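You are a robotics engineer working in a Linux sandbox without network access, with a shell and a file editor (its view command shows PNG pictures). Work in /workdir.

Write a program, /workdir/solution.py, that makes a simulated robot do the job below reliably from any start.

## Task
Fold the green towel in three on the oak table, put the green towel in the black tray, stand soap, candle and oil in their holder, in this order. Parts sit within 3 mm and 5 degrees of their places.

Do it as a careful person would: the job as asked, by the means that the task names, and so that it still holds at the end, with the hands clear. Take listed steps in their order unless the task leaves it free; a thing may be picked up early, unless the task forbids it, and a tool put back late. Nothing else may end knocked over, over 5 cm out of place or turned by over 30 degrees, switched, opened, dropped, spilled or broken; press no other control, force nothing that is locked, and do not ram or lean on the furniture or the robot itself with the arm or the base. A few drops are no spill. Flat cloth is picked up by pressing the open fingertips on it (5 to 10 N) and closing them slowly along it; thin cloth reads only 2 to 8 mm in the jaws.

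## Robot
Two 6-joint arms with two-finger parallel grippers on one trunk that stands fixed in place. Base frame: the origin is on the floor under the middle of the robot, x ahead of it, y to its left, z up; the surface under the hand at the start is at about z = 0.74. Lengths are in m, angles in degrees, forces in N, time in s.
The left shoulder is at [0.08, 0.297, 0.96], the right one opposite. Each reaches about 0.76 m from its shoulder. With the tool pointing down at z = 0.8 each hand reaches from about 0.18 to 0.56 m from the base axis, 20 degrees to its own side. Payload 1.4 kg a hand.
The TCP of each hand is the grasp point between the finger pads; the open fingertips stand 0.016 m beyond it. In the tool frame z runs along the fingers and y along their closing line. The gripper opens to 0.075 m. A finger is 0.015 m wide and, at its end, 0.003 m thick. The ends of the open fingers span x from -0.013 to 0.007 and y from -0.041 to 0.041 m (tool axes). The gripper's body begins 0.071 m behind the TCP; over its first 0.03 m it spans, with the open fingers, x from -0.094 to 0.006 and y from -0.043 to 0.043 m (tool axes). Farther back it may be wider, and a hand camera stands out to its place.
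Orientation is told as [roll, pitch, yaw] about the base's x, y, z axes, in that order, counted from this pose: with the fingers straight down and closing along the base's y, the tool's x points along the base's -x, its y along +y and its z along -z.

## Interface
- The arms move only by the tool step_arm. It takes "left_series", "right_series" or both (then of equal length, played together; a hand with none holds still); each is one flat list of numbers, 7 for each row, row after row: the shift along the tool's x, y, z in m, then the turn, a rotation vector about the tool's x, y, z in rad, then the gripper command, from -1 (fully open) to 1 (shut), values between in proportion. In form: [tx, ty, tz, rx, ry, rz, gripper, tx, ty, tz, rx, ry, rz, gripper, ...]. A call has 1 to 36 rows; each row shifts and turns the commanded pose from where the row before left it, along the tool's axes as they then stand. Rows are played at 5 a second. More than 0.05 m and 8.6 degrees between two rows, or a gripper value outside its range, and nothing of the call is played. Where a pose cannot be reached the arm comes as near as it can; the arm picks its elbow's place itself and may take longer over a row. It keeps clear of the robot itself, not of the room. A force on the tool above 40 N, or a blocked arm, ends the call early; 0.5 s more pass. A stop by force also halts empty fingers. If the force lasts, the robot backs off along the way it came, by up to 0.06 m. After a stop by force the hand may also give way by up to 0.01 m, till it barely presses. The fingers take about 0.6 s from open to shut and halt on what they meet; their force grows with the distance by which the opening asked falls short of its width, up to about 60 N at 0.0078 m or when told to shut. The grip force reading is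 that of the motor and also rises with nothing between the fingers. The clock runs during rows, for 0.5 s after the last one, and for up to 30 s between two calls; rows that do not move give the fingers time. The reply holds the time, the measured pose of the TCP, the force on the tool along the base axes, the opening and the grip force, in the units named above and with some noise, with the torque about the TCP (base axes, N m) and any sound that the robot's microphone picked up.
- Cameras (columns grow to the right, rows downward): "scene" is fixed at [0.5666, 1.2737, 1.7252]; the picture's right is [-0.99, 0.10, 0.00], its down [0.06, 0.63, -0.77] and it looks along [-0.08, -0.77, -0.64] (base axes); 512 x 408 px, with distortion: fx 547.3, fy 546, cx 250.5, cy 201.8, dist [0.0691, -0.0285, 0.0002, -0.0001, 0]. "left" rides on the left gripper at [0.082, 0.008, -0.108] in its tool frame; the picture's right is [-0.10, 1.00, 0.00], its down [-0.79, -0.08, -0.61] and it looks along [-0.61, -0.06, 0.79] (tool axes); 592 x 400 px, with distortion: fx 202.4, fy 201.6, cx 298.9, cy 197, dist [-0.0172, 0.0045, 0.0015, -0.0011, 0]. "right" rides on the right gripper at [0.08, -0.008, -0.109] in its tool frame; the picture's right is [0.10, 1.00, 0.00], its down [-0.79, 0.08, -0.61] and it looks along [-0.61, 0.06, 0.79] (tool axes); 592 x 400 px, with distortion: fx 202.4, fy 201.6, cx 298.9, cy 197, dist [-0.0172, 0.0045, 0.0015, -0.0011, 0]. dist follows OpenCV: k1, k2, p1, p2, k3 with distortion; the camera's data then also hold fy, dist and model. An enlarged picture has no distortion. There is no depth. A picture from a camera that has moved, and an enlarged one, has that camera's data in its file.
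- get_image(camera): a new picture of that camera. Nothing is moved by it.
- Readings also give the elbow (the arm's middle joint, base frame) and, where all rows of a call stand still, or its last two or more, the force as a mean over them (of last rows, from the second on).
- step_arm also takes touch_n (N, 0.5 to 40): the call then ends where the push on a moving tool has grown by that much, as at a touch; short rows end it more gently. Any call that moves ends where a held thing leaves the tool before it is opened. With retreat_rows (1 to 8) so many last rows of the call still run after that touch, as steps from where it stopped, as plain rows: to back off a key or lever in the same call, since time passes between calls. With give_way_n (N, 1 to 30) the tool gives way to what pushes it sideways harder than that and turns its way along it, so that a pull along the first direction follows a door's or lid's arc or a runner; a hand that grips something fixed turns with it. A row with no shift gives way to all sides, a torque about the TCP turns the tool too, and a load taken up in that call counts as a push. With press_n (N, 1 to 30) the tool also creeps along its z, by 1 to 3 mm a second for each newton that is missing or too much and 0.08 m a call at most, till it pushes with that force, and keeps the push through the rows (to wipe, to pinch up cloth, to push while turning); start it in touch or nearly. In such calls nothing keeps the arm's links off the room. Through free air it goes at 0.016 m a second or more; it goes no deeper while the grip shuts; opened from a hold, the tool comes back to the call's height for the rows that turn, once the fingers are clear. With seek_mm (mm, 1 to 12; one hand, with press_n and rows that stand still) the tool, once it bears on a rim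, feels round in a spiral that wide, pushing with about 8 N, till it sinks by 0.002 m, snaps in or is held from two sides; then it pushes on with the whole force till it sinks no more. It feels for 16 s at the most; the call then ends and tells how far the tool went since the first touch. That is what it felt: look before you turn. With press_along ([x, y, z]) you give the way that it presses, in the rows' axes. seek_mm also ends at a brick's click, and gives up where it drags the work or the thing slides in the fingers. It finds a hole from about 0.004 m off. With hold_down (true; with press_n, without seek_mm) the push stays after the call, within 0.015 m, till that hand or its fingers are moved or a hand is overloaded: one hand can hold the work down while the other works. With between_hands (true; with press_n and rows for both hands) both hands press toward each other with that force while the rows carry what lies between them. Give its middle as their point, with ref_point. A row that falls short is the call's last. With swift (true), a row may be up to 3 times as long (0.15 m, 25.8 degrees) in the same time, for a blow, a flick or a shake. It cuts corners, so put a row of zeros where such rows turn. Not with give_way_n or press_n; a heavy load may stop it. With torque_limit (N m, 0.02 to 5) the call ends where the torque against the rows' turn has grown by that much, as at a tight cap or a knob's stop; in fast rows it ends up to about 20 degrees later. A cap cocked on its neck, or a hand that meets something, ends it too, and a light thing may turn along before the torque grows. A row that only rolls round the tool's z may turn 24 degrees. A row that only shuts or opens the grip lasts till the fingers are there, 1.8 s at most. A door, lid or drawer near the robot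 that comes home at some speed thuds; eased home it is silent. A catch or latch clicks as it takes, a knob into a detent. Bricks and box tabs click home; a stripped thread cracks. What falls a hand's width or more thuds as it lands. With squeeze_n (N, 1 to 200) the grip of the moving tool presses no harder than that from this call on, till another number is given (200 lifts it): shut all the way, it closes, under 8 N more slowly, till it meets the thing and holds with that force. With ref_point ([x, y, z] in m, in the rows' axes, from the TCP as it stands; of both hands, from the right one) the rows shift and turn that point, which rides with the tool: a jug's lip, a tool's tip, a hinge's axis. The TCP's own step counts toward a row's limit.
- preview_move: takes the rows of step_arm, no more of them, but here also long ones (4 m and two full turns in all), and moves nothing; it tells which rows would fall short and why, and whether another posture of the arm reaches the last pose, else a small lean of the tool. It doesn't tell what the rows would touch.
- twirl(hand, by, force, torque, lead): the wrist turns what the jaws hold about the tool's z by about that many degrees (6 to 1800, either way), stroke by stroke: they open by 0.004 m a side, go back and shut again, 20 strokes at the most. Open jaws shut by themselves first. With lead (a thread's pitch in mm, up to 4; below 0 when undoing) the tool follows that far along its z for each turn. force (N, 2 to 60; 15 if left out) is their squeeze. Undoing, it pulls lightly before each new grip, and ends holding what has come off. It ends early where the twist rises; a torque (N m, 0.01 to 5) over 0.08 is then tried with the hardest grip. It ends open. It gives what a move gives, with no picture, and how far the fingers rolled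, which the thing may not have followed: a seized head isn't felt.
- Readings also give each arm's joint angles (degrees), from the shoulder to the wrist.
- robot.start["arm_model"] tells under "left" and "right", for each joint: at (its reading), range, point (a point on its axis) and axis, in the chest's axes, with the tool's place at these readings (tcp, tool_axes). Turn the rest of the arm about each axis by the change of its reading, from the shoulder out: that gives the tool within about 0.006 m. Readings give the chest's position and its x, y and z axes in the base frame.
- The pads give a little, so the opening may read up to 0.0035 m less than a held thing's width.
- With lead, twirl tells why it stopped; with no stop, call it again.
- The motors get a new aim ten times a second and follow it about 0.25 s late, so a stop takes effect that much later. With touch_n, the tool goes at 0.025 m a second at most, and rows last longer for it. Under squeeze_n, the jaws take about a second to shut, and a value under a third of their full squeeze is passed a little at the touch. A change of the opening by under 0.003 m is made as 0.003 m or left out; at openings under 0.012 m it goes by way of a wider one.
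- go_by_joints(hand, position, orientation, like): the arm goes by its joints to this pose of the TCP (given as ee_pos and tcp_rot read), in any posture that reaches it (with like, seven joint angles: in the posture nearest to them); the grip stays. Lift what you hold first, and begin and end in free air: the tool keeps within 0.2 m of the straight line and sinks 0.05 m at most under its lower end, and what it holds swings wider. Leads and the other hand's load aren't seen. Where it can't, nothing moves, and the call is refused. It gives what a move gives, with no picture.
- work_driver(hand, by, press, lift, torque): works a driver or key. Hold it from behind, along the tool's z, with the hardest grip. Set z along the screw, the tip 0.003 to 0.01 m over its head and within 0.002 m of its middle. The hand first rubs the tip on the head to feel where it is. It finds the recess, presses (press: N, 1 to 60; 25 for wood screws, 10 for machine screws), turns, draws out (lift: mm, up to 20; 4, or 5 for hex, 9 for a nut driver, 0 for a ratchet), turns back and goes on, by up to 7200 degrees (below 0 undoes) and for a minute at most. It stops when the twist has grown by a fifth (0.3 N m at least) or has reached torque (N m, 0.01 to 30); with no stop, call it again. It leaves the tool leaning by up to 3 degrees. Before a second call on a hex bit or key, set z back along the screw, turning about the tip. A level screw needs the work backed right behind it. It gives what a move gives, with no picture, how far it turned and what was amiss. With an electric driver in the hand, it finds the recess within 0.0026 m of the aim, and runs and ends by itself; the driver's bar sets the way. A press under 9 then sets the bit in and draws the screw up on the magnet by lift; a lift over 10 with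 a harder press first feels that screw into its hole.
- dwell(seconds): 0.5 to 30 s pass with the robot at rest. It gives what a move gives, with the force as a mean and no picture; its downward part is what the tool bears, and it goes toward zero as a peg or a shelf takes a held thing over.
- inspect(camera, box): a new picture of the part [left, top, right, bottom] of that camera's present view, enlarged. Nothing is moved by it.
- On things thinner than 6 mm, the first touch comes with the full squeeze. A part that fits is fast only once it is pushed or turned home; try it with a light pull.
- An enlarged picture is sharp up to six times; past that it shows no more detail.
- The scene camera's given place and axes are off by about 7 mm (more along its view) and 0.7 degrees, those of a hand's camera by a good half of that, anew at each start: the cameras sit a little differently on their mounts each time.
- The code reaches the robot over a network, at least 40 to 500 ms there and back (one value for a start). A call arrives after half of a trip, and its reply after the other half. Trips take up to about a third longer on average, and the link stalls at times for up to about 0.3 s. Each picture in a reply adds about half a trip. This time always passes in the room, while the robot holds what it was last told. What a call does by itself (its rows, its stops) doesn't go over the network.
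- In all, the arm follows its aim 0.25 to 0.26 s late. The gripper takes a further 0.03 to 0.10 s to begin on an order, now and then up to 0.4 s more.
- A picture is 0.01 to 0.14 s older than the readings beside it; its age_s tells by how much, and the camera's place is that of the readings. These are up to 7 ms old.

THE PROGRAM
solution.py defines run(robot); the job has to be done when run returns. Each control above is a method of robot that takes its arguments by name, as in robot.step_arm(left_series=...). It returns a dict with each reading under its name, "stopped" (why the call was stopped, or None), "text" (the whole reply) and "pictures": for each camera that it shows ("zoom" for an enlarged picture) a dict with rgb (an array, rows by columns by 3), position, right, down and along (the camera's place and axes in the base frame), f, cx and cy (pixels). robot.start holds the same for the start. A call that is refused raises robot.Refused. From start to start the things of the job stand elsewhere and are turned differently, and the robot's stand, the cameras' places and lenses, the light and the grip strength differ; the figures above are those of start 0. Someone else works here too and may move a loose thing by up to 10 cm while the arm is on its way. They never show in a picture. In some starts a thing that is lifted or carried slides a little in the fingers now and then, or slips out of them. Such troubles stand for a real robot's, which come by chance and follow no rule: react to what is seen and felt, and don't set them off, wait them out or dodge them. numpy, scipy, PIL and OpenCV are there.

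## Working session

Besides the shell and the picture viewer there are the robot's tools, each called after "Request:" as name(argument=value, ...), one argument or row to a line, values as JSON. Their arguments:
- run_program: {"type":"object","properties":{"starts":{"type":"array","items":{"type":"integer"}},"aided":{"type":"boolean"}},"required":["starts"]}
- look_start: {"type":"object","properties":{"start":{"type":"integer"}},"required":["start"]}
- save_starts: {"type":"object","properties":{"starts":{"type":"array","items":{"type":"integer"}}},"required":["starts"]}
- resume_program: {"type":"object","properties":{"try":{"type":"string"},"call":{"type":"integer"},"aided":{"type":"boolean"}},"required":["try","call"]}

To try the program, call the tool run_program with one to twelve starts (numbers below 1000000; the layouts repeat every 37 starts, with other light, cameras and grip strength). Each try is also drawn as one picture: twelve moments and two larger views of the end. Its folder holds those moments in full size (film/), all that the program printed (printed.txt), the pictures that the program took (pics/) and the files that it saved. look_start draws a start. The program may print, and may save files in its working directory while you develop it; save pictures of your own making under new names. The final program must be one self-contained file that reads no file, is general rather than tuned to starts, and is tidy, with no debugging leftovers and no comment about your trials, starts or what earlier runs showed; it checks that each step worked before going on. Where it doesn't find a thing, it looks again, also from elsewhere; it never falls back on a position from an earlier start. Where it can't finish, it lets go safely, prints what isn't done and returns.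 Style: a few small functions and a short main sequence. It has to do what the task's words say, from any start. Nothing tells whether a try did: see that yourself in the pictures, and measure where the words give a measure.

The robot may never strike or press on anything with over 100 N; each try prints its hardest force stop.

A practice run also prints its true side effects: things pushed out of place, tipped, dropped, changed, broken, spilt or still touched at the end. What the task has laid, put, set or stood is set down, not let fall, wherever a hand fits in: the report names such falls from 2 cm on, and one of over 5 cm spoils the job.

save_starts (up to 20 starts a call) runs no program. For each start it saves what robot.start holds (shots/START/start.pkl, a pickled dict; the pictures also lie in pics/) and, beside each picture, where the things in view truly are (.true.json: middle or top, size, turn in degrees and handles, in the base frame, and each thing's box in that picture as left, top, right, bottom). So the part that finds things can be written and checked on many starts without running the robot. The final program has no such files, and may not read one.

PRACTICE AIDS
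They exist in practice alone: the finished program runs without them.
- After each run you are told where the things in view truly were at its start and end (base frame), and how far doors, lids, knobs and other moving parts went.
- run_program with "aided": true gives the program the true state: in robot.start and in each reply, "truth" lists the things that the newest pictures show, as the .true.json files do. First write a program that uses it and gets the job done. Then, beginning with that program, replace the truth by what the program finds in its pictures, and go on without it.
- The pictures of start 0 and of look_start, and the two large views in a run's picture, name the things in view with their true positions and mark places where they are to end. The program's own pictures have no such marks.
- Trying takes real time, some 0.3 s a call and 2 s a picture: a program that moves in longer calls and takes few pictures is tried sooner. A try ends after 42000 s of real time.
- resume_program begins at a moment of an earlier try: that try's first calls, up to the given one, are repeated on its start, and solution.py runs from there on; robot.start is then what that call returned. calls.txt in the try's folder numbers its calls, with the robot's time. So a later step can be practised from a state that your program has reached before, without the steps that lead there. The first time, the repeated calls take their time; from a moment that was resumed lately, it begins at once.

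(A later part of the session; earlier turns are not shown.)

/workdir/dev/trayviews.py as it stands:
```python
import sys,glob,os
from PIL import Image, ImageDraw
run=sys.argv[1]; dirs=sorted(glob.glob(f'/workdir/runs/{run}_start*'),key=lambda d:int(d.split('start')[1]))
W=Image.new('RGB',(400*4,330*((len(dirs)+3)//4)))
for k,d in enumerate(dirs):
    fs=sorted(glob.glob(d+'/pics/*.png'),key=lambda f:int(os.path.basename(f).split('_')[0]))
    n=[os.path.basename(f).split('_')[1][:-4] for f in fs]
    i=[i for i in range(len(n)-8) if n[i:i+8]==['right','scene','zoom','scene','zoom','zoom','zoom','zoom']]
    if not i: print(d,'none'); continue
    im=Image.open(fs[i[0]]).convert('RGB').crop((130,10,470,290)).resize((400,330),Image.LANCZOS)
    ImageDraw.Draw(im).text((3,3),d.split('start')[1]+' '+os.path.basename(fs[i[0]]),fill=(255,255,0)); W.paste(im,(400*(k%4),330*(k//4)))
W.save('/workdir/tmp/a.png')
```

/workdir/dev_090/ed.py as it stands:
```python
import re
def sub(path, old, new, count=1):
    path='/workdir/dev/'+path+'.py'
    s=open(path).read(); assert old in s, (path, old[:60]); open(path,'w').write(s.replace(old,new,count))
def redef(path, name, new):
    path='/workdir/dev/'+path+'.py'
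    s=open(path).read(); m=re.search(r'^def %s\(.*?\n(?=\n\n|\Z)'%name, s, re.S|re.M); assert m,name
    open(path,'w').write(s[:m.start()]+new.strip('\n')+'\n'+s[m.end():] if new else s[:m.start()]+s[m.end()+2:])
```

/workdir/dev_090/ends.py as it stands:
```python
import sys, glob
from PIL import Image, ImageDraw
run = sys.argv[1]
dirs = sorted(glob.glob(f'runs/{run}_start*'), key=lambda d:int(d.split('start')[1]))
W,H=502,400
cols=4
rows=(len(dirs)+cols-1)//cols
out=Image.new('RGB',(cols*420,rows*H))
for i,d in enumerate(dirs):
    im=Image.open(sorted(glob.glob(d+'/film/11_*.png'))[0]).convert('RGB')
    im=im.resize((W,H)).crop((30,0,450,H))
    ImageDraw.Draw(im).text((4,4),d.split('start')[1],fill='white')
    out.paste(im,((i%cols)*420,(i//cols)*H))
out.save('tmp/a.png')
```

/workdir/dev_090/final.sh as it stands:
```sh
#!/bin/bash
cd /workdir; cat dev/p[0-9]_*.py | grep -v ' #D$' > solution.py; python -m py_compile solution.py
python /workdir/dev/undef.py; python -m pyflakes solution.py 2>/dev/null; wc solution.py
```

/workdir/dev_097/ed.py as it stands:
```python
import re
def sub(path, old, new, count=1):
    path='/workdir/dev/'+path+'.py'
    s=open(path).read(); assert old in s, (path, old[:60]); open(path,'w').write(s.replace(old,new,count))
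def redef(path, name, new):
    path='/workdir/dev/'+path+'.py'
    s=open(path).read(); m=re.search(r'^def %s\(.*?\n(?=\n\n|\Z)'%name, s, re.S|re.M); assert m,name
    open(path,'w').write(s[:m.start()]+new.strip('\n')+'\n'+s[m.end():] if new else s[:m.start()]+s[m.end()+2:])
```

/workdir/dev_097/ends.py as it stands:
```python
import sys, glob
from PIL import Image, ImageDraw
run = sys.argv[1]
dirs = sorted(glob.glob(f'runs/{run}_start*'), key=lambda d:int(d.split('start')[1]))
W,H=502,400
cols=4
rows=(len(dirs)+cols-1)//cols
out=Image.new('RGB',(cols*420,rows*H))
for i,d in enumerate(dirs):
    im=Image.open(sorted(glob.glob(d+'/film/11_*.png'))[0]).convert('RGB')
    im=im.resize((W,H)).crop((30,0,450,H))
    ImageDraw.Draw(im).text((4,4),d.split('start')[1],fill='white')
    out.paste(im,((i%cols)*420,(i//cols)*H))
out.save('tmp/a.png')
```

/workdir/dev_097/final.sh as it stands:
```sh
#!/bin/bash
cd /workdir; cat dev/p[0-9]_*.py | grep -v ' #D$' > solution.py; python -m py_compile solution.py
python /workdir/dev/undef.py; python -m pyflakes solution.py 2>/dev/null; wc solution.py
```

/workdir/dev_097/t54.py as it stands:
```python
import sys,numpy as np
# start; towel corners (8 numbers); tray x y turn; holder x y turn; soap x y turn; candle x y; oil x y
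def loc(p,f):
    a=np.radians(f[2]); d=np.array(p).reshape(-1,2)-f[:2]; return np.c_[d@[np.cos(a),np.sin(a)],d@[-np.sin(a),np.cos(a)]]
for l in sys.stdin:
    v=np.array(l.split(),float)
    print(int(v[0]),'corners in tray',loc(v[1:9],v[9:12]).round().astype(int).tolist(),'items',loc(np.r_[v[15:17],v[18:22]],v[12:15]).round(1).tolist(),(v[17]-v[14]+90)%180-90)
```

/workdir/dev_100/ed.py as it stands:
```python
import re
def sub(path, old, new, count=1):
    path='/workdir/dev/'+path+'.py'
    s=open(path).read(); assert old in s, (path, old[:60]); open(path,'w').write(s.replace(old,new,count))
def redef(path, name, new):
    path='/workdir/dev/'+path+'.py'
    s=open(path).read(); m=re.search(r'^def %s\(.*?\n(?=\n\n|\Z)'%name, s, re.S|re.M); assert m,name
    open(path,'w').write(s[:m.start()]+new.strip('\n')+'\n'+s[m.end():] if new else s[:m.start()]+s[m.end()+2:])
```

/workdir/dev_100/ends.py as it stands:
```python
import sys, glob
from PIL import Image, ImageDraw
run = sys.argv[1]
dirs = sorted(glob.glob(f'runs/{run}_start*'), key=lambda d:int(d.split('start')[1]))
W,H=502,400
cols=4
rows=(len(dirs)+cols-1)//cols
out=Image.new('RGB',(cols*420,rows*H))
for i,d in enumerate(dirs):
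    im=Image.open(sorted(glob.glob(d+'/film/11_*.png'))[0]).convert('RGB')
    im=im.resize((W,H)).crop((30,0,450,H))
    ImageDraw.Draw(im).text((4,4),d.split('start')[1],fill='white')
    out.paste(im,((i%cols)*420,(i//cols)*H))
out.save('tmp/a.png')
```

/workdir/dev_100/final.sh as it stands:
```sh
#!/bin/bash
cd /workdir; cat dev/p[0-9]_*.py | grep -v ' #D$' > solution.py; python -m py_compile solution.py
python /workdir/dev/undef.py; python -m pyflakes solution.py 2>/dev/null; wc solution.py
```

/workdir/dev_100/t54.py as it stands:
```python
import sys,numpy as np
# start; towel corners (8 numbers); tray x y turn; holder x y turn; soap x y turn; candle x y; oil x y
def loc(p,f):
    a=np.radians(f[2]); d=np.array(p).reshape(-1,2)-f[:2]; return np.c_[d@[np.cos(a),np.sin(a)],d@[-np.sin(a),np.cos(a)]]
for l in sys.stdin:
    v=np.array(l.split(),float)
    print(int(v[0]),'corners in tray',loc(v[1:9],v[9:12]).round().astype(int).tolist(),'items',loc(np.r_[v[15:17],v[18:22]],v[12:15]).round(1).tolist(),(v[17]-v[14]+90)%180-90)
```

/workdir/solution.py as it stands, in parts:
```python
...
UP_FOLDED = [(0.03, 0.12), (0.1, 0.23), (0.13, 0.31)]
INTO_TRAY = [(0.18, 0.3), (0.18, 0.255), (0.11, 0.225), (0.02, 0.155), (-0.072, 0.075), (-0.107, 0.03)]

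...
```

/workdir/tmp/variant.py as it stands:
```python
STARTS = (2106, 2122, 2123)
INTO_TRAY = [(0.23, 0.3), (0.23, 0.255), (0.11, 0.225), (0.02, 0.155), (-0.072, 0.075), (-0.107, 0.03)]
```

View /workdir/tmp/a.png

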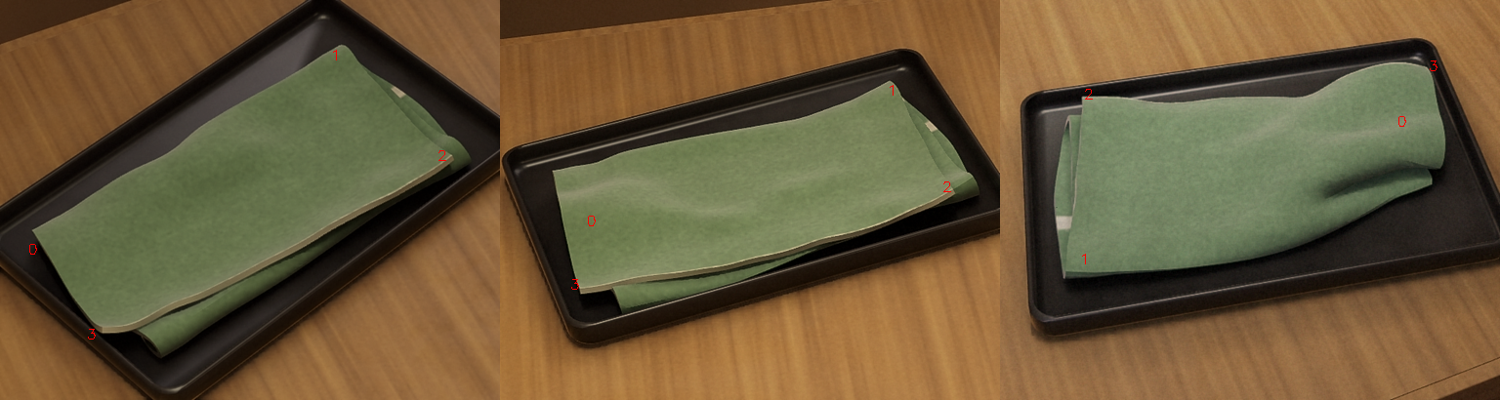

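```bash
cd /workdir/dev; python - <<'EOF'
from ed import *
sub('p7_fold','INTO_TRAY = [(0.18, 0.3), (0.18, 0.255),','INTO_TRAY = [(0.23, 0.3), (0.23, 0.255),')
EOF
./final.sh; cd ..; cp solution.py solution_105.py; diff solution_100.py solution.py; ls -d runs/*_start{2131,2132,2138,2140,2143,2149,2151,2152,2153,2160,2163,2191} 2>/dev/null
```

```text
  2428  15060 117461 solution.py
1662c1662
< INTO_TRAY = [(0.18, 0.3), (0.18, 0.255), (0.11, 0.225), (0.02, 0.155), (-0.072, 0.075), (-0.107, 0.03)]
---
> INTO_TRAY = [(0.23, 0.3), (0.23, 0.255), (0.11, 0.225), (0.02, 0.155), (-0.072, 0.075), (-0.107, 0.03)]
```

Request:
run_program(
  starts=[2131,2132,2138,2140,2143,2149,2151,2152,2153,2160,2163,2191],
)

```text
start 2131: the program ran to its end; ended at 521 s after 284 calls; force stops 0; side effects: none; picture: runs/105_start2131/film.png
truly, at the start (base frame, m): green towel middle [0.53, -0.266, 0.769], its own corners [[0.424, -0.198, 0.745], [0.516, -0.21, 0.743], [0.641, -0.357, 0.745], [0.522, -0.209, 0.743]], 20% lying open; oak table top [0.585, -0.23, 0.74], turned 90.0 degrees; guest tray top [0.541, -0.504, 0.745], turned -101.0 degrees; stone holder middle [0.58, 0.238, 0.755], turned -51.0 degrees; guest soap middle [0.315, 0.177, 0.77], turned 5.0 degrees; votive candle middle [0.385, 0.124, 0.767], turned -1.0 degrees; bath oil middle [0.49, 0.075, 0.782], turned -47.0 degrees; black pebble middle [0.41, 0.631, 0.748], turned -93.0 degrees; red pebble middle [0.495, 0.638, 0.749], turned -95.0 degrees; grey pebble middle [0.411, 0.774, 0.749], turned -86.0 degrees; candle cup middle [0.58, 0.63, 0.746], turned 90.0 degrees
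truly, at the end (base frame, m): green towel middle [0.547, -0.491, 0.756], its own corners [[0.68, -0.573, 0.754], [0.388, -0.528, 0.758], [0.445, -0.386, 0.767], [0.729, -0.464, 0.765]], 35% lying open; oak table top [0.585, -0.23, 0.74], turned 90.0 degrees; guest tray top [0.541, -0.504, 0.745], turned -101.0 degrees; stone holder middle [0.58, 0.238, 0.755], turned -51.0 degrees; guest soap middle [0.608, 0.261, 0.786], turned 129.0 degrees; votive candle middle [0.547, 0.247, 0.783], turned 19.0 degrees; bath oil middle [0.585, 0.2, 0.798], turned -119.0 degrees

start 2132: the program ran to its end; ended at 1880 s after 941 calls; force stops 0; side effects: none; picture: runs/105_start2132/film.png
truly, at the start (base frame, m): green towel middle [0.461, -0.379, 0.766], its own corners [[0.346, -0.324, 0.747], [0.449, -0.325, 0.743], [0.585, -0.444, 0.744], [0.461, -0.332, 0.743]], 21% lying open; oak table top [0.485, -0.33, 0.74], turned 90.0 degrees; guest tray top [0.418, -0.668, 0.745], turned -106.0 degrees; stone holder middle [0.507, -0.05, 0.755], turned -3.0 degrees; guest soap middle [0.316, 0.039, 0.77], turned 68.0 degrees; votive candle middle [0.264, -0.177, 0.767], turned 121.0 degrees; bath oil middle [0.334, -0.046, 0.782], turned 57.0 degrees
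truly, at the end (base frame, m): green towel middle [0.418, -0.684, 0.758], its own corners [[0.262, -0.706, 0.748], [0.542, -0.804, 0.748], [0.574, -0.696, 0.753], [0.295, -0.599, 0.756]], 34% lying open; oak table top [0.485, -0.33, 0.74], turned 90.0 degrees; guest tray top [0.418, -0.668, 0.745], turned -106.0 degrees; stone holder middle [0.507, -0.05, 0.755], turned -3.0 degrees; guest soap middle [0.509, -0.015, 0.786], turned 177.0 degrees; votive candle middle [0.477, -0.07, 0.783], turned 111.0 degrees; bath oil middle [0.539, -0.073, 0.798], turned 33.0 degrees; black pebble middle [0.309, 0.531, 0.748], turned -93.0 degrees; grey pebble middle [0.31, 0.674, 0.749], turned -86.0 degrees
Trouble: no corner of the towel is within reach
Trouble: the towel's free end does not lie open
Trouble: the hands hold the towel too close together
Trouble: no corner of the towel is within reach
Trouble: the candle is not where it was

start 2138: the program ran to its end; ended at 459 s after 258 calls; force stops 0; side effects: none; picture: runs/105_start2138/film.png
truly, at the start (base frame, m): green towel middle [0.433, 0.174, 0.769], its own corners [[0.34, 0.258, 0.748], [0.43, 0.236, 0.743], [0.551, 0.085, 0.743], [0.46, 0.244, 0.743]], 18% lying open; guest tray top [0.375, -0.187, 0.745], turned -68.0 degrees; stone holder middle [0.33, 0.415, 0.755], turned -9.0 degrees; guest soap middle [0.407, 0.639, 0.77], turned -24.0 degrees; votive candle middle [0.483, 0.529, 0.767], turned 58.0 degrees; bath oil middle [0.52, 0.645, 0.782], turned 152.0 degrees; black tray middle [0.375, -0.187, 0.751], turned -68.0 degrees
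truly, at the end (base frame, m): green towel middle [0.382, -0.194, 0.757], its own corners [[0.227, -0.2, 0.759], [0.489, -0.079, 0.769], [0.556, -0.166, 0.769], [0.31, -0.327, 0.762]], 34% lying open; oak table top [0.485, 0.17, 0.74], turned 90.0 degrees; guest tray top [0.375, -0.187, 0.745], turned -68.0 degrees; stone holder middle [0.33, 0.415, 0.755], turned -9.0 degrees; guest soap middle [0.336, 0.451, 0.786], turned -9.0 degrees; votive candle middle [0.298, 0.4, 0.783], turned 62.0 degrees; bath oil middle [0.359, 0.389, 0.798], turned -171.0 degrees

start 2140: the program ran to its end; ended at 454 s after 279 calls; force stops 0; side effects: none; picture: runs/105_start2140/film.png
truly, at the start (base frame, m): green towel middle [0.412, 0.005, 0.77], its own corners [[0.304, 0.079, 0.746], [0.402, 0.066, 0.743], [0.545, -0.078, 0.743], [0.411, 0.067, 0.743]], 18% lying open; oak table top [0.485, -0.03, 0.74], turned 90.0 degrees; guest tray top [0.471, -0.303, 0.745], turned -93.0 degrees; stone holder middle [0.513, 0.393, 0.755], turned 87.0 degrees; guest soap middle [0.358, 0.105, 0.77], turned 63.0 degrees; votive candle middle [0.489, 0.193, 0.767], turned -101.0 degrees; bath oil middle [0.393, 0.398, 0.782], turned -76.0 degrees; black tray middle [0.471, -0.303, 0.751], turned -93.0 degrees
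truly, at the end (base frame, m): green towel middle [0.46, -0.312, 0.756], its own corners [[0.318, -0.238, 0.758], [0.61, -0.258, 0.76], [0.622, -0.384, 0.762], [0.324, -0.387, 0.776]], 34% lying open; oak table top [0.485, -0.03, 0.74], turned 90.0 degrees; guest tray top [0.471, -0.303, 0.745], turned -93.0 degrees; stone holder middle [0.513, 0.393, 0.755], turned 87.0 degrees; guest soap middle [0.478, 0.395, 0.786], turned -93.0 degrees; votive candle middle [0.533, 0.365, 0.783], turned -109.0 degrees; bath oil middle [0.536, 0.425, 0.798], turned -164.0 degrees

start 2143: the program ran to its end; ended at 586 s after 313 calls; force stops 0; side effects: none; picture: runs/105_start2143/film.png
truly, at the start (base frame, m): green towel middle [0.496, -0.226, 0.766], its own corners [[0.381, -0.168, 0.749], [0.489, -0.171, 0.743], [0.604, -0.307, 0.75], [0.5, -0.17, 0.749]], 21% lying open; oak table top [0.585, -0.28, 0.74], turned 90.0 degrees; guest tray top [0.549, -0.621, 0.745], turned -78.0 degrees; stone holder middle [0.512, 0.023, 0.755], turned 0.0 degrees; guest soap middle [0.346, 0.041, 0.77], turned -14.0 degrees; votive candle middle [0.409, 0.149, 0.767], turned 152.0 degrees; bath oil middle [0.396, -0.034, 0.782], turned -89.0 degrees; black pebble middle [0.41, 0.581, 0.748], turned -93.0 degrees; red pebble middle [0.495, 0.588, 0.749], turned -95.0 degrees; candle cup middle [0.58, 0.58, 0.746], turned 90.0 degrees; grey pebble middle [0.411, 0.724, 0.749], turned -86.0 degrees
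truly, at the end (base frame, m): green towel middle [0.55, -0.611, 0.756], its own corners [[0.705, -0.612, 0.751], [0.433, -0.713, 0.757], [0.398, -0.565, 0.774], [0.688, -0.508, 0.764]], 36% lying open; oak table top [0.585, -0.28, 0.74], turned 90.0 degrees; guest tray top [0.549, -0.621, 0.745], turned -78.0 degrees; stone holder middle [0.512, 0.023, 0.755], turned 0.0 degrees; guest soap middle [0.512, 0.058, 0.786], turned -1.0 degrees; votive candle middle [0.484, 0.002, 0.783], turned 107.0 degrees; bath oil middle [0.545, 0.003, 0.798], turned 156.0 degrees

start 2149: the program ran to its end; ended at 1433 s after 757 calls; force stops 0; side effects: none; picture: runs/105_start2149/film.png
truly, at the start (base frame, m): green towel middle [0.495, 0.007, 0.765], its own corners [[0.396, 0.096, 0.749], [0.494, 0.068, 0.743], [0.59, -0.105, 0.757], [0.513, 0.061, 0.745]], 22% lying open; oak table top [0.585, -0.03, 0.74], turned 90.0 degrees; guest tray top [0.56, -0.461, 0.745], turned -98.0 degrees; stone holder middle [0.607, 0.215, 0.755], turned 162.0 degrees; guest soap middle [0.36, 0.471, 0.77], turned -100.0 degrees; votive candle middle [0.47, 0.422, 0.767], turned 140.0 degrees; bath oil middle [0.326, 0.18, 0.782], turned 167.0 degrees; black pebble middle [0.41, 0.831, 0.748], turned -93.0 degrees; red pebble middle [0.495, 0.838, 0.749], turned -95.0 degrees
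truly, at the end (base frame, m): green towel middle [0.569, -0.444, 0.756], its own corners [[0.707, -0.525, 0.758], [0.416, -0.48, 0.754], [0.452, -0.335, 0.766], [0.736, -0.397, 0.748]], 35% lying open; oak table top [0.585, -0.03, 0.74], turned 90.0 degrees; guest tray top [0.56, -0.461, 0.745], turned -98.0 degrees; stone holder middle [0.608, 0.215, 0.755], turned 162.0 degrees; guest soap middle [0.598, 0.182, 0.786], turned 162.0 degrees; votive candle middle [0.641, 0.226, 0.783], turned 79.0 degrees; bath oil middle [0.584, 0.245, 0.798], turned 114.0 degrees
Trouble: the towel's free end does not lie open
Trouble: the towel's free end does not lie open

start 2151: the program ran to its end; ended at 785 s after 433 calls; force stops 0; side effects: none; picture: runs/105_start2151/film.png
truly, at the start (base frame, m): green towel middle [0.397, -0.396, 0.767], its own corners [[0.334, -0.284, 0.748], [0.423, -0.357, 0.743], [0.445, -0.537, 0.747], [0.429, -0.342, 0.748]], 21% lying open; oak table top [0.485, -0.33, 0.74], turned 90.0 degrees; guest tray top [0.355, -0.763, 0.745], turned -83.0 degrees; stone holder middle [0.618, -0.02, 0.755], turned 7.0 degrees; guest soap middle [0.258, 0.164, 0.77], turned -63.0 degrees; votive candle middle [0.42, 0.029, 0.767], turned 154.0 degrees; bath oil middle [0.253, 0.029, 0.782], turned 84.0 degrees; black pebble middle [0.31, 0.531, 0.748], turned -93.0 degrees; red pebble middle [0.395, 0.538, 0.749], turned -95.0 degrees; candle cup middle [0.48, 0.53, 0.746], turned 90.0 degrees; candle cup middle [0.48, 0.61, 0.746], turned 90.0 degrees; grey pebble middle [0.311, 0.674, 0.749], turned -86.0 degrees; white pebble middle [0.394, 0.685, 0.748], turned -84.0 degrees; tea light middle [0.555, 0.61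, 0.748], turned 90.0 degrees; yellow pebble middle [0.48, 0.706, 0.748], turned -88.0 degrees
truly, at the end (base frame, m): green towel middle [0.353, -0.767, 0.756], its own corners [[0.501, -0.823, 0.753], [0.205, -0.833, 0.758], [0.219, -0.683, 0.765], [0.508, -0.692, 0.76]], 34% lying open; oak table top [0.485, -0.33, 0.74], turned 90.0 degrees; guest tray top [0.355, -0.763, 0.745], turned -83.0 degrees; stone holder middle [0.62, -0.019, 0.755], turned 7.0 degrees; guest soap middle [0.616, 0.017, 0.786], turned -174.0 degrees; votive candle middle [0.595, -0.042, 0.783], turned 145.0 degrees; bath oil middle [0.655, -0.035, 0.798], turned 75.0 degrees; black pebble middle [0.31, 0.531, 0.748], turned -93.0 degrees; grey pebble middle [0.311, 0.674, 0.749], turned -86.0 degrees
Trouble: the candle is not where it was
Trouble: a move was stopped: stopped in row 5 (right hand): the held thing left the tool; the commanded pose is now the measured one

start 2152: the program ran to its end; ended at 498 s after 274 calls; force stops 0; side effects: none; picture: runs/105_start2152/film.png
truly, at the start (base frame, m): green towel middle [0.605, -0.078, 0.766], its own corners [[0.525, 0.021, 0.75], [0.62, -0.018, 0.743], [0.687, -0.198, 0.746], [0.606, 0.013, 0.743]], 19% lying open; oak table top [0.635, -0.08, 0.74], turned 90.0 degrees; guest tray top [0.557, -0.501, 0.745], turned -88.0 degrees; stone holder middle [0.418, 0.226, 0.755], turned 162.0 degrees; guest soap middle [0.452, 0.429, 0.77], turned 35.0 degrees; votive candle middle [0.47, 0.349, 0.767], turned 36.0 degrees; bath oil middle [0.496, 0.116, 0.782], turned -87.0 degrees; black pebble middle [0.46, 0.781, 0.748], turned -93.0 degrees
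truly, at the end (base frame, m): green towel middle [0.565, -0.483, 0.757], its own corners [[0.709, -0.551, 0.755], [0.414, -0.537, 0.756], [0.438, -0.397, 0.759], [0.731, -0.418, 0.765]], 34% lying open; oak table top [0.635, -0.08, 0.74], turned 90.0 degrees; stone holder middle [0.418, 0.226, 0.755], turned 162.0 degrees; guest soap middle [0.408, 0.191, 0.786], turned -17.0 degrees; votive candle middle [0.452, 0.237, 0.783], turned 51.0 degrees; bath oil middle [0.393, 0.255, 0.798], turned -167.0 degrees

start 2153: the program ran to its end; ended at 572 s after 328 calls; force stops 0; side effects: none; picture: runs/105_start2153/film.png
truly, at the start (base frame, m): green towel middle [0.499, -0.104, 0.767], its own corners [[0.389, -0.048, 0.748], [0.488, -0.049, 0.743], [0.633, -0.169, 0.743], [0.49, -0.038, 0.743]], 20% lying open; guest tray top [0.41, -0.38, 0.745], turned -78.0 degrees; stone holder middle [0.416, 0.319, 0.755], turned 80.0 degrees; guest soap middle [0.458, 0.11, 0.77], turned 178.0 degrees; votive candle middle [0.263, 0.16, 0.767], turned 29.0 degrees; bath oil middle [0.318, 0.295, 0.782], turned 87.0 degrees; black tray middle [0.41, -0.38, 0.751], turned -78.0 degrees
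truly, at the end (base frame, m): green towel middle [0.414, -0.367, 0.755], its own corners [[0.571, -0.389, 0.754], [0.285, -0.463, 0.758], [0.274, -0.31, 0.776], [0.569, -0.287, 0.773]], 35% lying open; oak table top [0.535, -0.08, 0.74], turned 90.0 degrees; guest tray top [0.41, -0.38, 0.745], turned -78.0 degrees; stone holder middle [0.416, 0.319, 0.755], turned 80.0 degrees; guest soap middle [0.381, 0.324, 0.786], turned -100.0 degrees; votive candle middle [0.432, 0.288, 0.783], turned 73.0 degrees; bath oil middle [0.441, 0.349, 0.798], turned 136.0 degrees
Trouble: the oil has slid in the fingers

start 2160: the program ran to its end; ended at 695 s after 369 calls; force stops 1, the hardest at 42 N; side effects: none; picture: runs/105_start2160/film.png
truly, at the start (base frame, m): green towel middle [0.451, -0.462, 0.771], its own corners [[0.401, -0.347, 0.745], [0.481, -0.419, 0.743], [0.513, -0.597, 0.743], [0.479, -0.403, 0.752]], 17% lying open; oak table top [0.535, -0.38, 0.74], turned 90.0 degrees; guest tray top [0.489, -0.754, 0.745], turned -101.0 degrees; stone holder middle [0.401, 0.047, 0.755], turned 89.0 degrees; guest soap middle [0.356, -0.156, 0.77], turned -73.0 degrees; votive candle middle [0.472, -0.171, 0.767], turned -62.0 degrees; bath oil middle [0.218, -0.051, 0.782], turned 90.0 degrees
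truly, at the end (base frame, m): green towel middle [0.493, -0.742, 0.754], its own corners [[0.659, -0.693, 0.754], [0.401, -0.644, 0.772], [0.341, -0.754, 0.754], [0.632, -0.812, 0.757]], 37% lying open; oak table top [0.535, -0.38, 0.74], turned 90.0 degrees; guest tray top [0.489, -0.754, 0.745], turned -101.0 degrees; stone holder middle [0.401, 0.047, 0.755], turned 89.0 degrees; guest soap middle [0.366, 0.048, 0.786], turned -91.0 degrees; votive candle middle [0.422, 0.018, 0.783], turned 30.0 degrees; bath oil middle [0.422, 0.079, 0.798], turned 37.0 degrees
Trouble: a move was stopped: stopped in row 12 (left hand): the force on the tool passed its limit at 42 N (the readings are from after the stop); the commanded pose is now the measured one

start 2163: the program ran to its end; ended at 567 s after 287 calls; force stops 0; side effects: none; picture: runs/105_start2163/film.png
truly, at the start (base frame, m): green towel middle [0.509, -0.192, 0.771], its own corners [[0.441, -0.078, 0.748], [0.54, -0.146, 0.743], [0.574, -0.326, 0.743], [0.541, -0.136, 0.757]], 17% lying open; oak table top [0.585, -0.13, 0.74], turned 90.0 degrees; guest tray top [0.572, -0.509, 0.745], turned -79.0 degrees; stone holder middle [0.49, 0.367, 0.755], turned -29.0 degrees; guest soap middle [0.589, 0.128, 0.77], turned -51.0 degrees; votive candle middle [0.346, 0.417, 0.767], turned -59.0 degrees; bath oil middle [0.381, 0.166, 0.782], turned 119.0 degrees
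truly, at the end (base frame, m): green towel middle [0.574, -0.512, 0.755], its own corners [[0.42, -0.469, 0.756], [0.706, -0.421, 0.753], [0.742, -0.561, 0.755], [0.458, -0.62, 0.768]], 35% lying open; oak table top [0.585, -0.13, 0.74], turned 90.0 degrees; guest tray top [0.572, -0.509, 0.745], turned -79.0 degrees; stone holder middle [0.49, 0.367, 0.755], turned -29.0 degrees; guest soap middle [0.507, 0.398, 0.786], turned -29.0 degrees; votive candle middle [0.455, 0.363, 0.783], turned -59.0 degrees; bath oil middle [0.509, 0.332, 0.798], turned 63.0 degrees

start 2191: the program ran to its end; ended at 773 s after 417 calls; force stops 0; side effects: none; picture: runs/105_start2191/film.png
truly, at the start (base frame, m): green towel middle [0.514, -0.101, 0.768], its own corners [[0.476, 0.019, 0.748], [0.55, -0.053, 0.743], [0.563, -0.238, 0.743], [0.589, -0.06, 0.743]], 19% lying open; oak table top [0.534, -0.152, 0.74], turned 45.0 degrees; guest tray top [0.209, -0.346, 0.745], turned -117.0 degrees; stone holder middle [0.771, 0.251, 0.755], turned 135.0 degrees; guest soap middle [0.642, 0.251, 0.77], turned 148.0 degrees; votive candle middle [0.506, 0.114, 0.767], turned -49.0 degrees; bath oil middle [0.453, 0.194, 0.782], turned 94.0 degrees; black tray middle [0.209, -0.346, 0.751], turned -117.0 degrees
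truly, at the end (base frame, m): green towel middle [0.2, -0.354, 0.756], its own corners [[0.099, -0.24, 0.758], [0.358, -0.36, 0.75], [0.31, -0.481, 0.769], [0.144, -0.379, 0.771]], 34% lying open; oak table top [0.534, -0.152, 0.74], turned 45.0 degrees; guest tray top [0.21, -0.351, 0.745], turned -117.0 degrees; stone holder middle [0.764, 0.256, 0.755], turned 136.0 degrees; guest soap middle [0.74, 0.23, 0.786], turned 136.0 degrees; votive candle middle [0.798, 0.251, 0.783], turned 57.0 degrees; bath oil middle [0.753, 0.294, 0.798], turned 129.0 degrees; black tray middle [0.21, -0.351, 0.751], turned -117.0 degrees
Trouble: the holder has not come along
```

```bash
cd /workdir; cmp solution.py solution_105.py && echo same; python dev/t54.py <<'EOF'
2131 680 -573 388 -528 445 -386 729 -464 541 -504 -101 580 238 -51 608 261 129 547 247 585 200
2132 262 -706 542 -804 574 -696 295 -599 418 -668 -106 507 -50 -3 509 -15 177 477 -70 539 -73
2138 227 -200 489 -79 556 -166 310 -327 375 -187 -68 330 415 -9 336 451 -9 298 400 359 389
2140 318 -238 610 -258 622 -384 324 -387 471 -303 -93 513 393 87 478 395 -93 533 365 536 425
2143 705 -612 433 -713 398 -565 688 -508 549 -621 -78 512 23 0 512 58 -1 484 2 545 3
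2149 707 -525 416 -480 452 -335 736 -397 560 -461 -98 608 215 162 598 182 162 641 226 584 245
2151 501 -823 205 -833 219 -683 508 -692 355 -763 -83 620 -19 7 616 17 -174 595 -42 655 -35
2152 709 -551 414 -537 438 -397 731 -418 557 -501 -88 418 226 162 408 191 -17 452 237 393 255
2153 571 -389 285 -463 274 -310 569 -287 410 -380 -78 416 319 80 381 324 -100 432 288 441 349
2160 659 -693 401 -644 341 -754 632 -812 489 -754 -101 401 47 89 366 48 -91 422 18 422 79
2163 420 -469 706 -421 742 -561 458 -620 572 -509 -79 490 367 -29 507 398 -29 455 363 509 332
2191 99 -240 358 -360 310 -481 144 -379 210 -351 -117 764 256 136 740 230 136 798 251 753 294
EOF
python dev/trayviews.py 105; cp tmp/a.png tmp/b.png; python dev/ends.py 105; grep -l "Not " runs/105_start*/printed.txt; python - <<'EOF'
from PIL import Image
for f in 'ab':
    im=Image.open(f'/workdir/tmp/{f}.png'); im.resize((int(im.width*0.8),int(im.height*0.8)),Image.LANCZOS).save(f'/workdir/tmp/{f}.png')
EOF
ls runs/105_start2160/pics | grep png | sort -n | sed 's/.png//; s/_zoom/z/; s/_scene/s/; s/_left/L/; s/_right/R/' | tail -n +40 | tr '\n' ' '
```

```text
same
2131 corners in tray [[41, 150], [53, -146], [-98, -117], [-75, 177]] items [[-0.3, 36.2], [-27.8, -20.0], [32.7, -20.0]] 0.0
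2132 corners in tray [[80, -139], [97, 157], [-16, 158], [-32, -137]] items [[0.2, 35.1], [-28.9, -21.5], [33.2, -21.3]] 0.0
2138 corners in tray [[-43, -142], [-57, 146], [48, 176], [105, -113]] items [[0.3, 36.5], [-29.3, -19.8], [32.7, -21.1]] 0.0
2140 corners in tray [[-57, -156], [-52, 136], [73, 155], [92, -142]] items [[0.2, 35.1], [-26.9, -21.4], [33.2, -21.3]] 0.0
2143 corners in tray [[24, 154], [66, -133], [-86, -136], [-82, 159]] items [[0.0, 35.0], [-28.0, -21.0], [33.0, -20.0]] -1.0
2149 corners in tray [[43, 154], [39, -140], [-110, -124], [-88, 165]] items [[-0.7, 34.5], [-28.0, -20.7], [32.1, -21.1]] 0.0
2151 corners in tray [[77, 138], [51, -157], [-96, -125], [-52, 161]] items [[0.4, 36.2], [-27.6, -19.8], [32.8, -20.1]] -1.0
2152 corners in tray [[55, 150], [31, -144], [-108, -115], [-77, 177]] items [[-1.3, 36.4], [-28.9, -21.0], [32.7, -19.9]] 1.0
2153 corners in tray [[42, 156], [55, -140], [-97, -118], [-58, 175]] items [[-1.2, 35.3], [-27.8, -21.1], [33.9, -19.4]] 0.0
2160 corners in tray [[-92, 155], [-91, -107], [28, -145], [30, 151]] items [[0.4, 35.0], [-28.6, -21.5], [32.4, -20.4]] 0.0
2163 corners in tray [[-68, -142], [-61, 148], [83, 157], [87, -133]] items [[-0.2, 35.4], [-28.7, -20.5], [33.6, -21.4]] 0.0
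2191 corners in tray [[-49, -149], [-59, 136], [70, 148], [55, -46]] items [[-0.8, 35.4], [-27.9, -20.0], [34.3, -19.7]] 0.0
071z 072s 074R 075s 076z 081L 082z 097L 098z 114R 115z 130s 132R 133s 134z 141s 143R 144s 145z 147R 154L 155s 156z 158L 172L 173R 174s 175z 177s 179R 180s 181z 187s 189R 190s 191z 193R 200L 201s 202z 204L 218R 219s 220z 222R 238L 239R 240s 241z 258L 259R 260s 261z 279L 280R 281s 282z 290L 291R 292s 293z 298L 299R 300s 301z 303s 304z 306R 312s 313z 318R 319s 320z 322s 323z 324z 325z 326z 328L 329z 334L 337L 338L 339z 348L 349z 351s 352z 353z 354z 356L 357z 362L 365L 366L 367z 377L 378z 380s 381z 382z 384L 385z 390L 393L 394L 395z 401L 402z 
```

View /workdir/tmp/a.png

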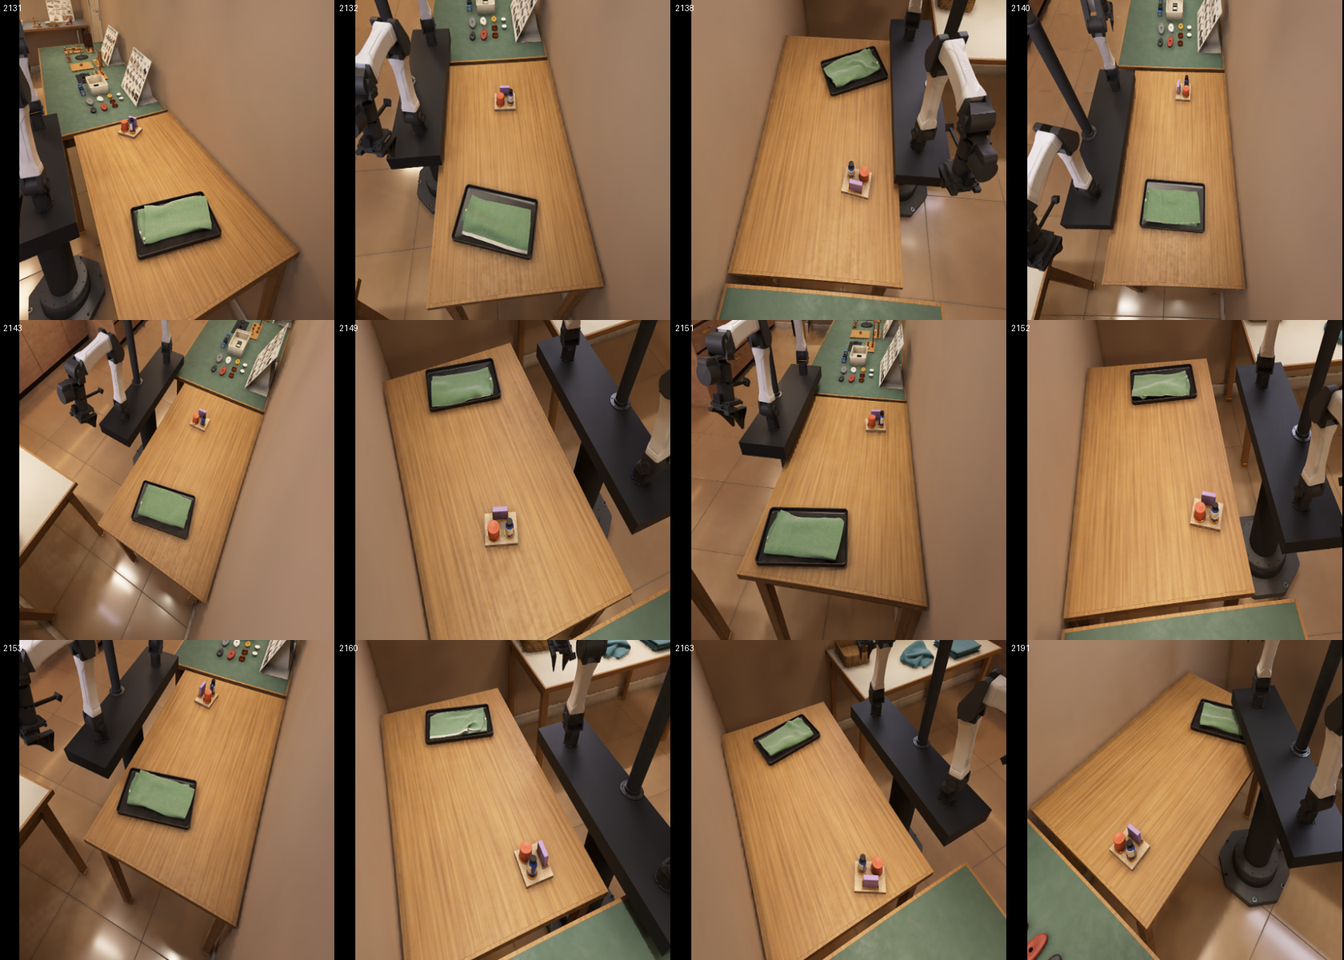

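View /workdir/tmp/b.png

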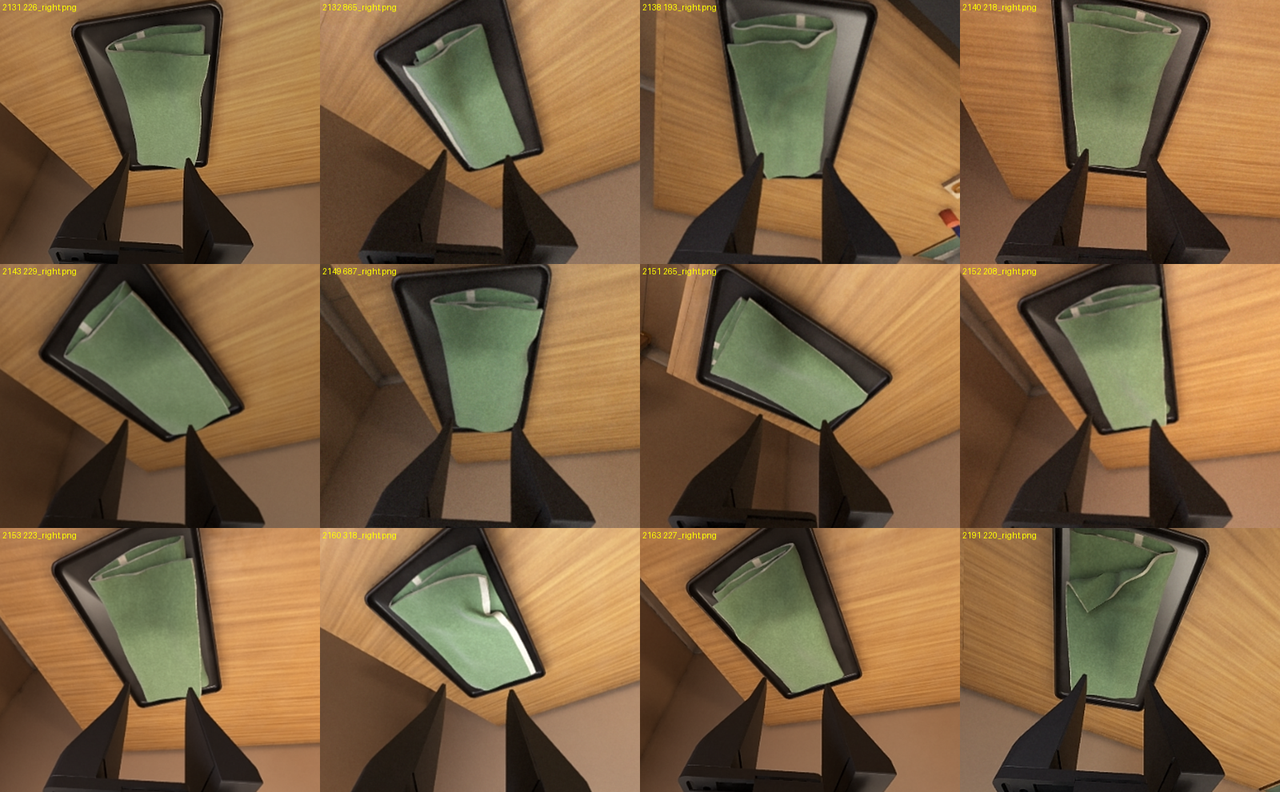

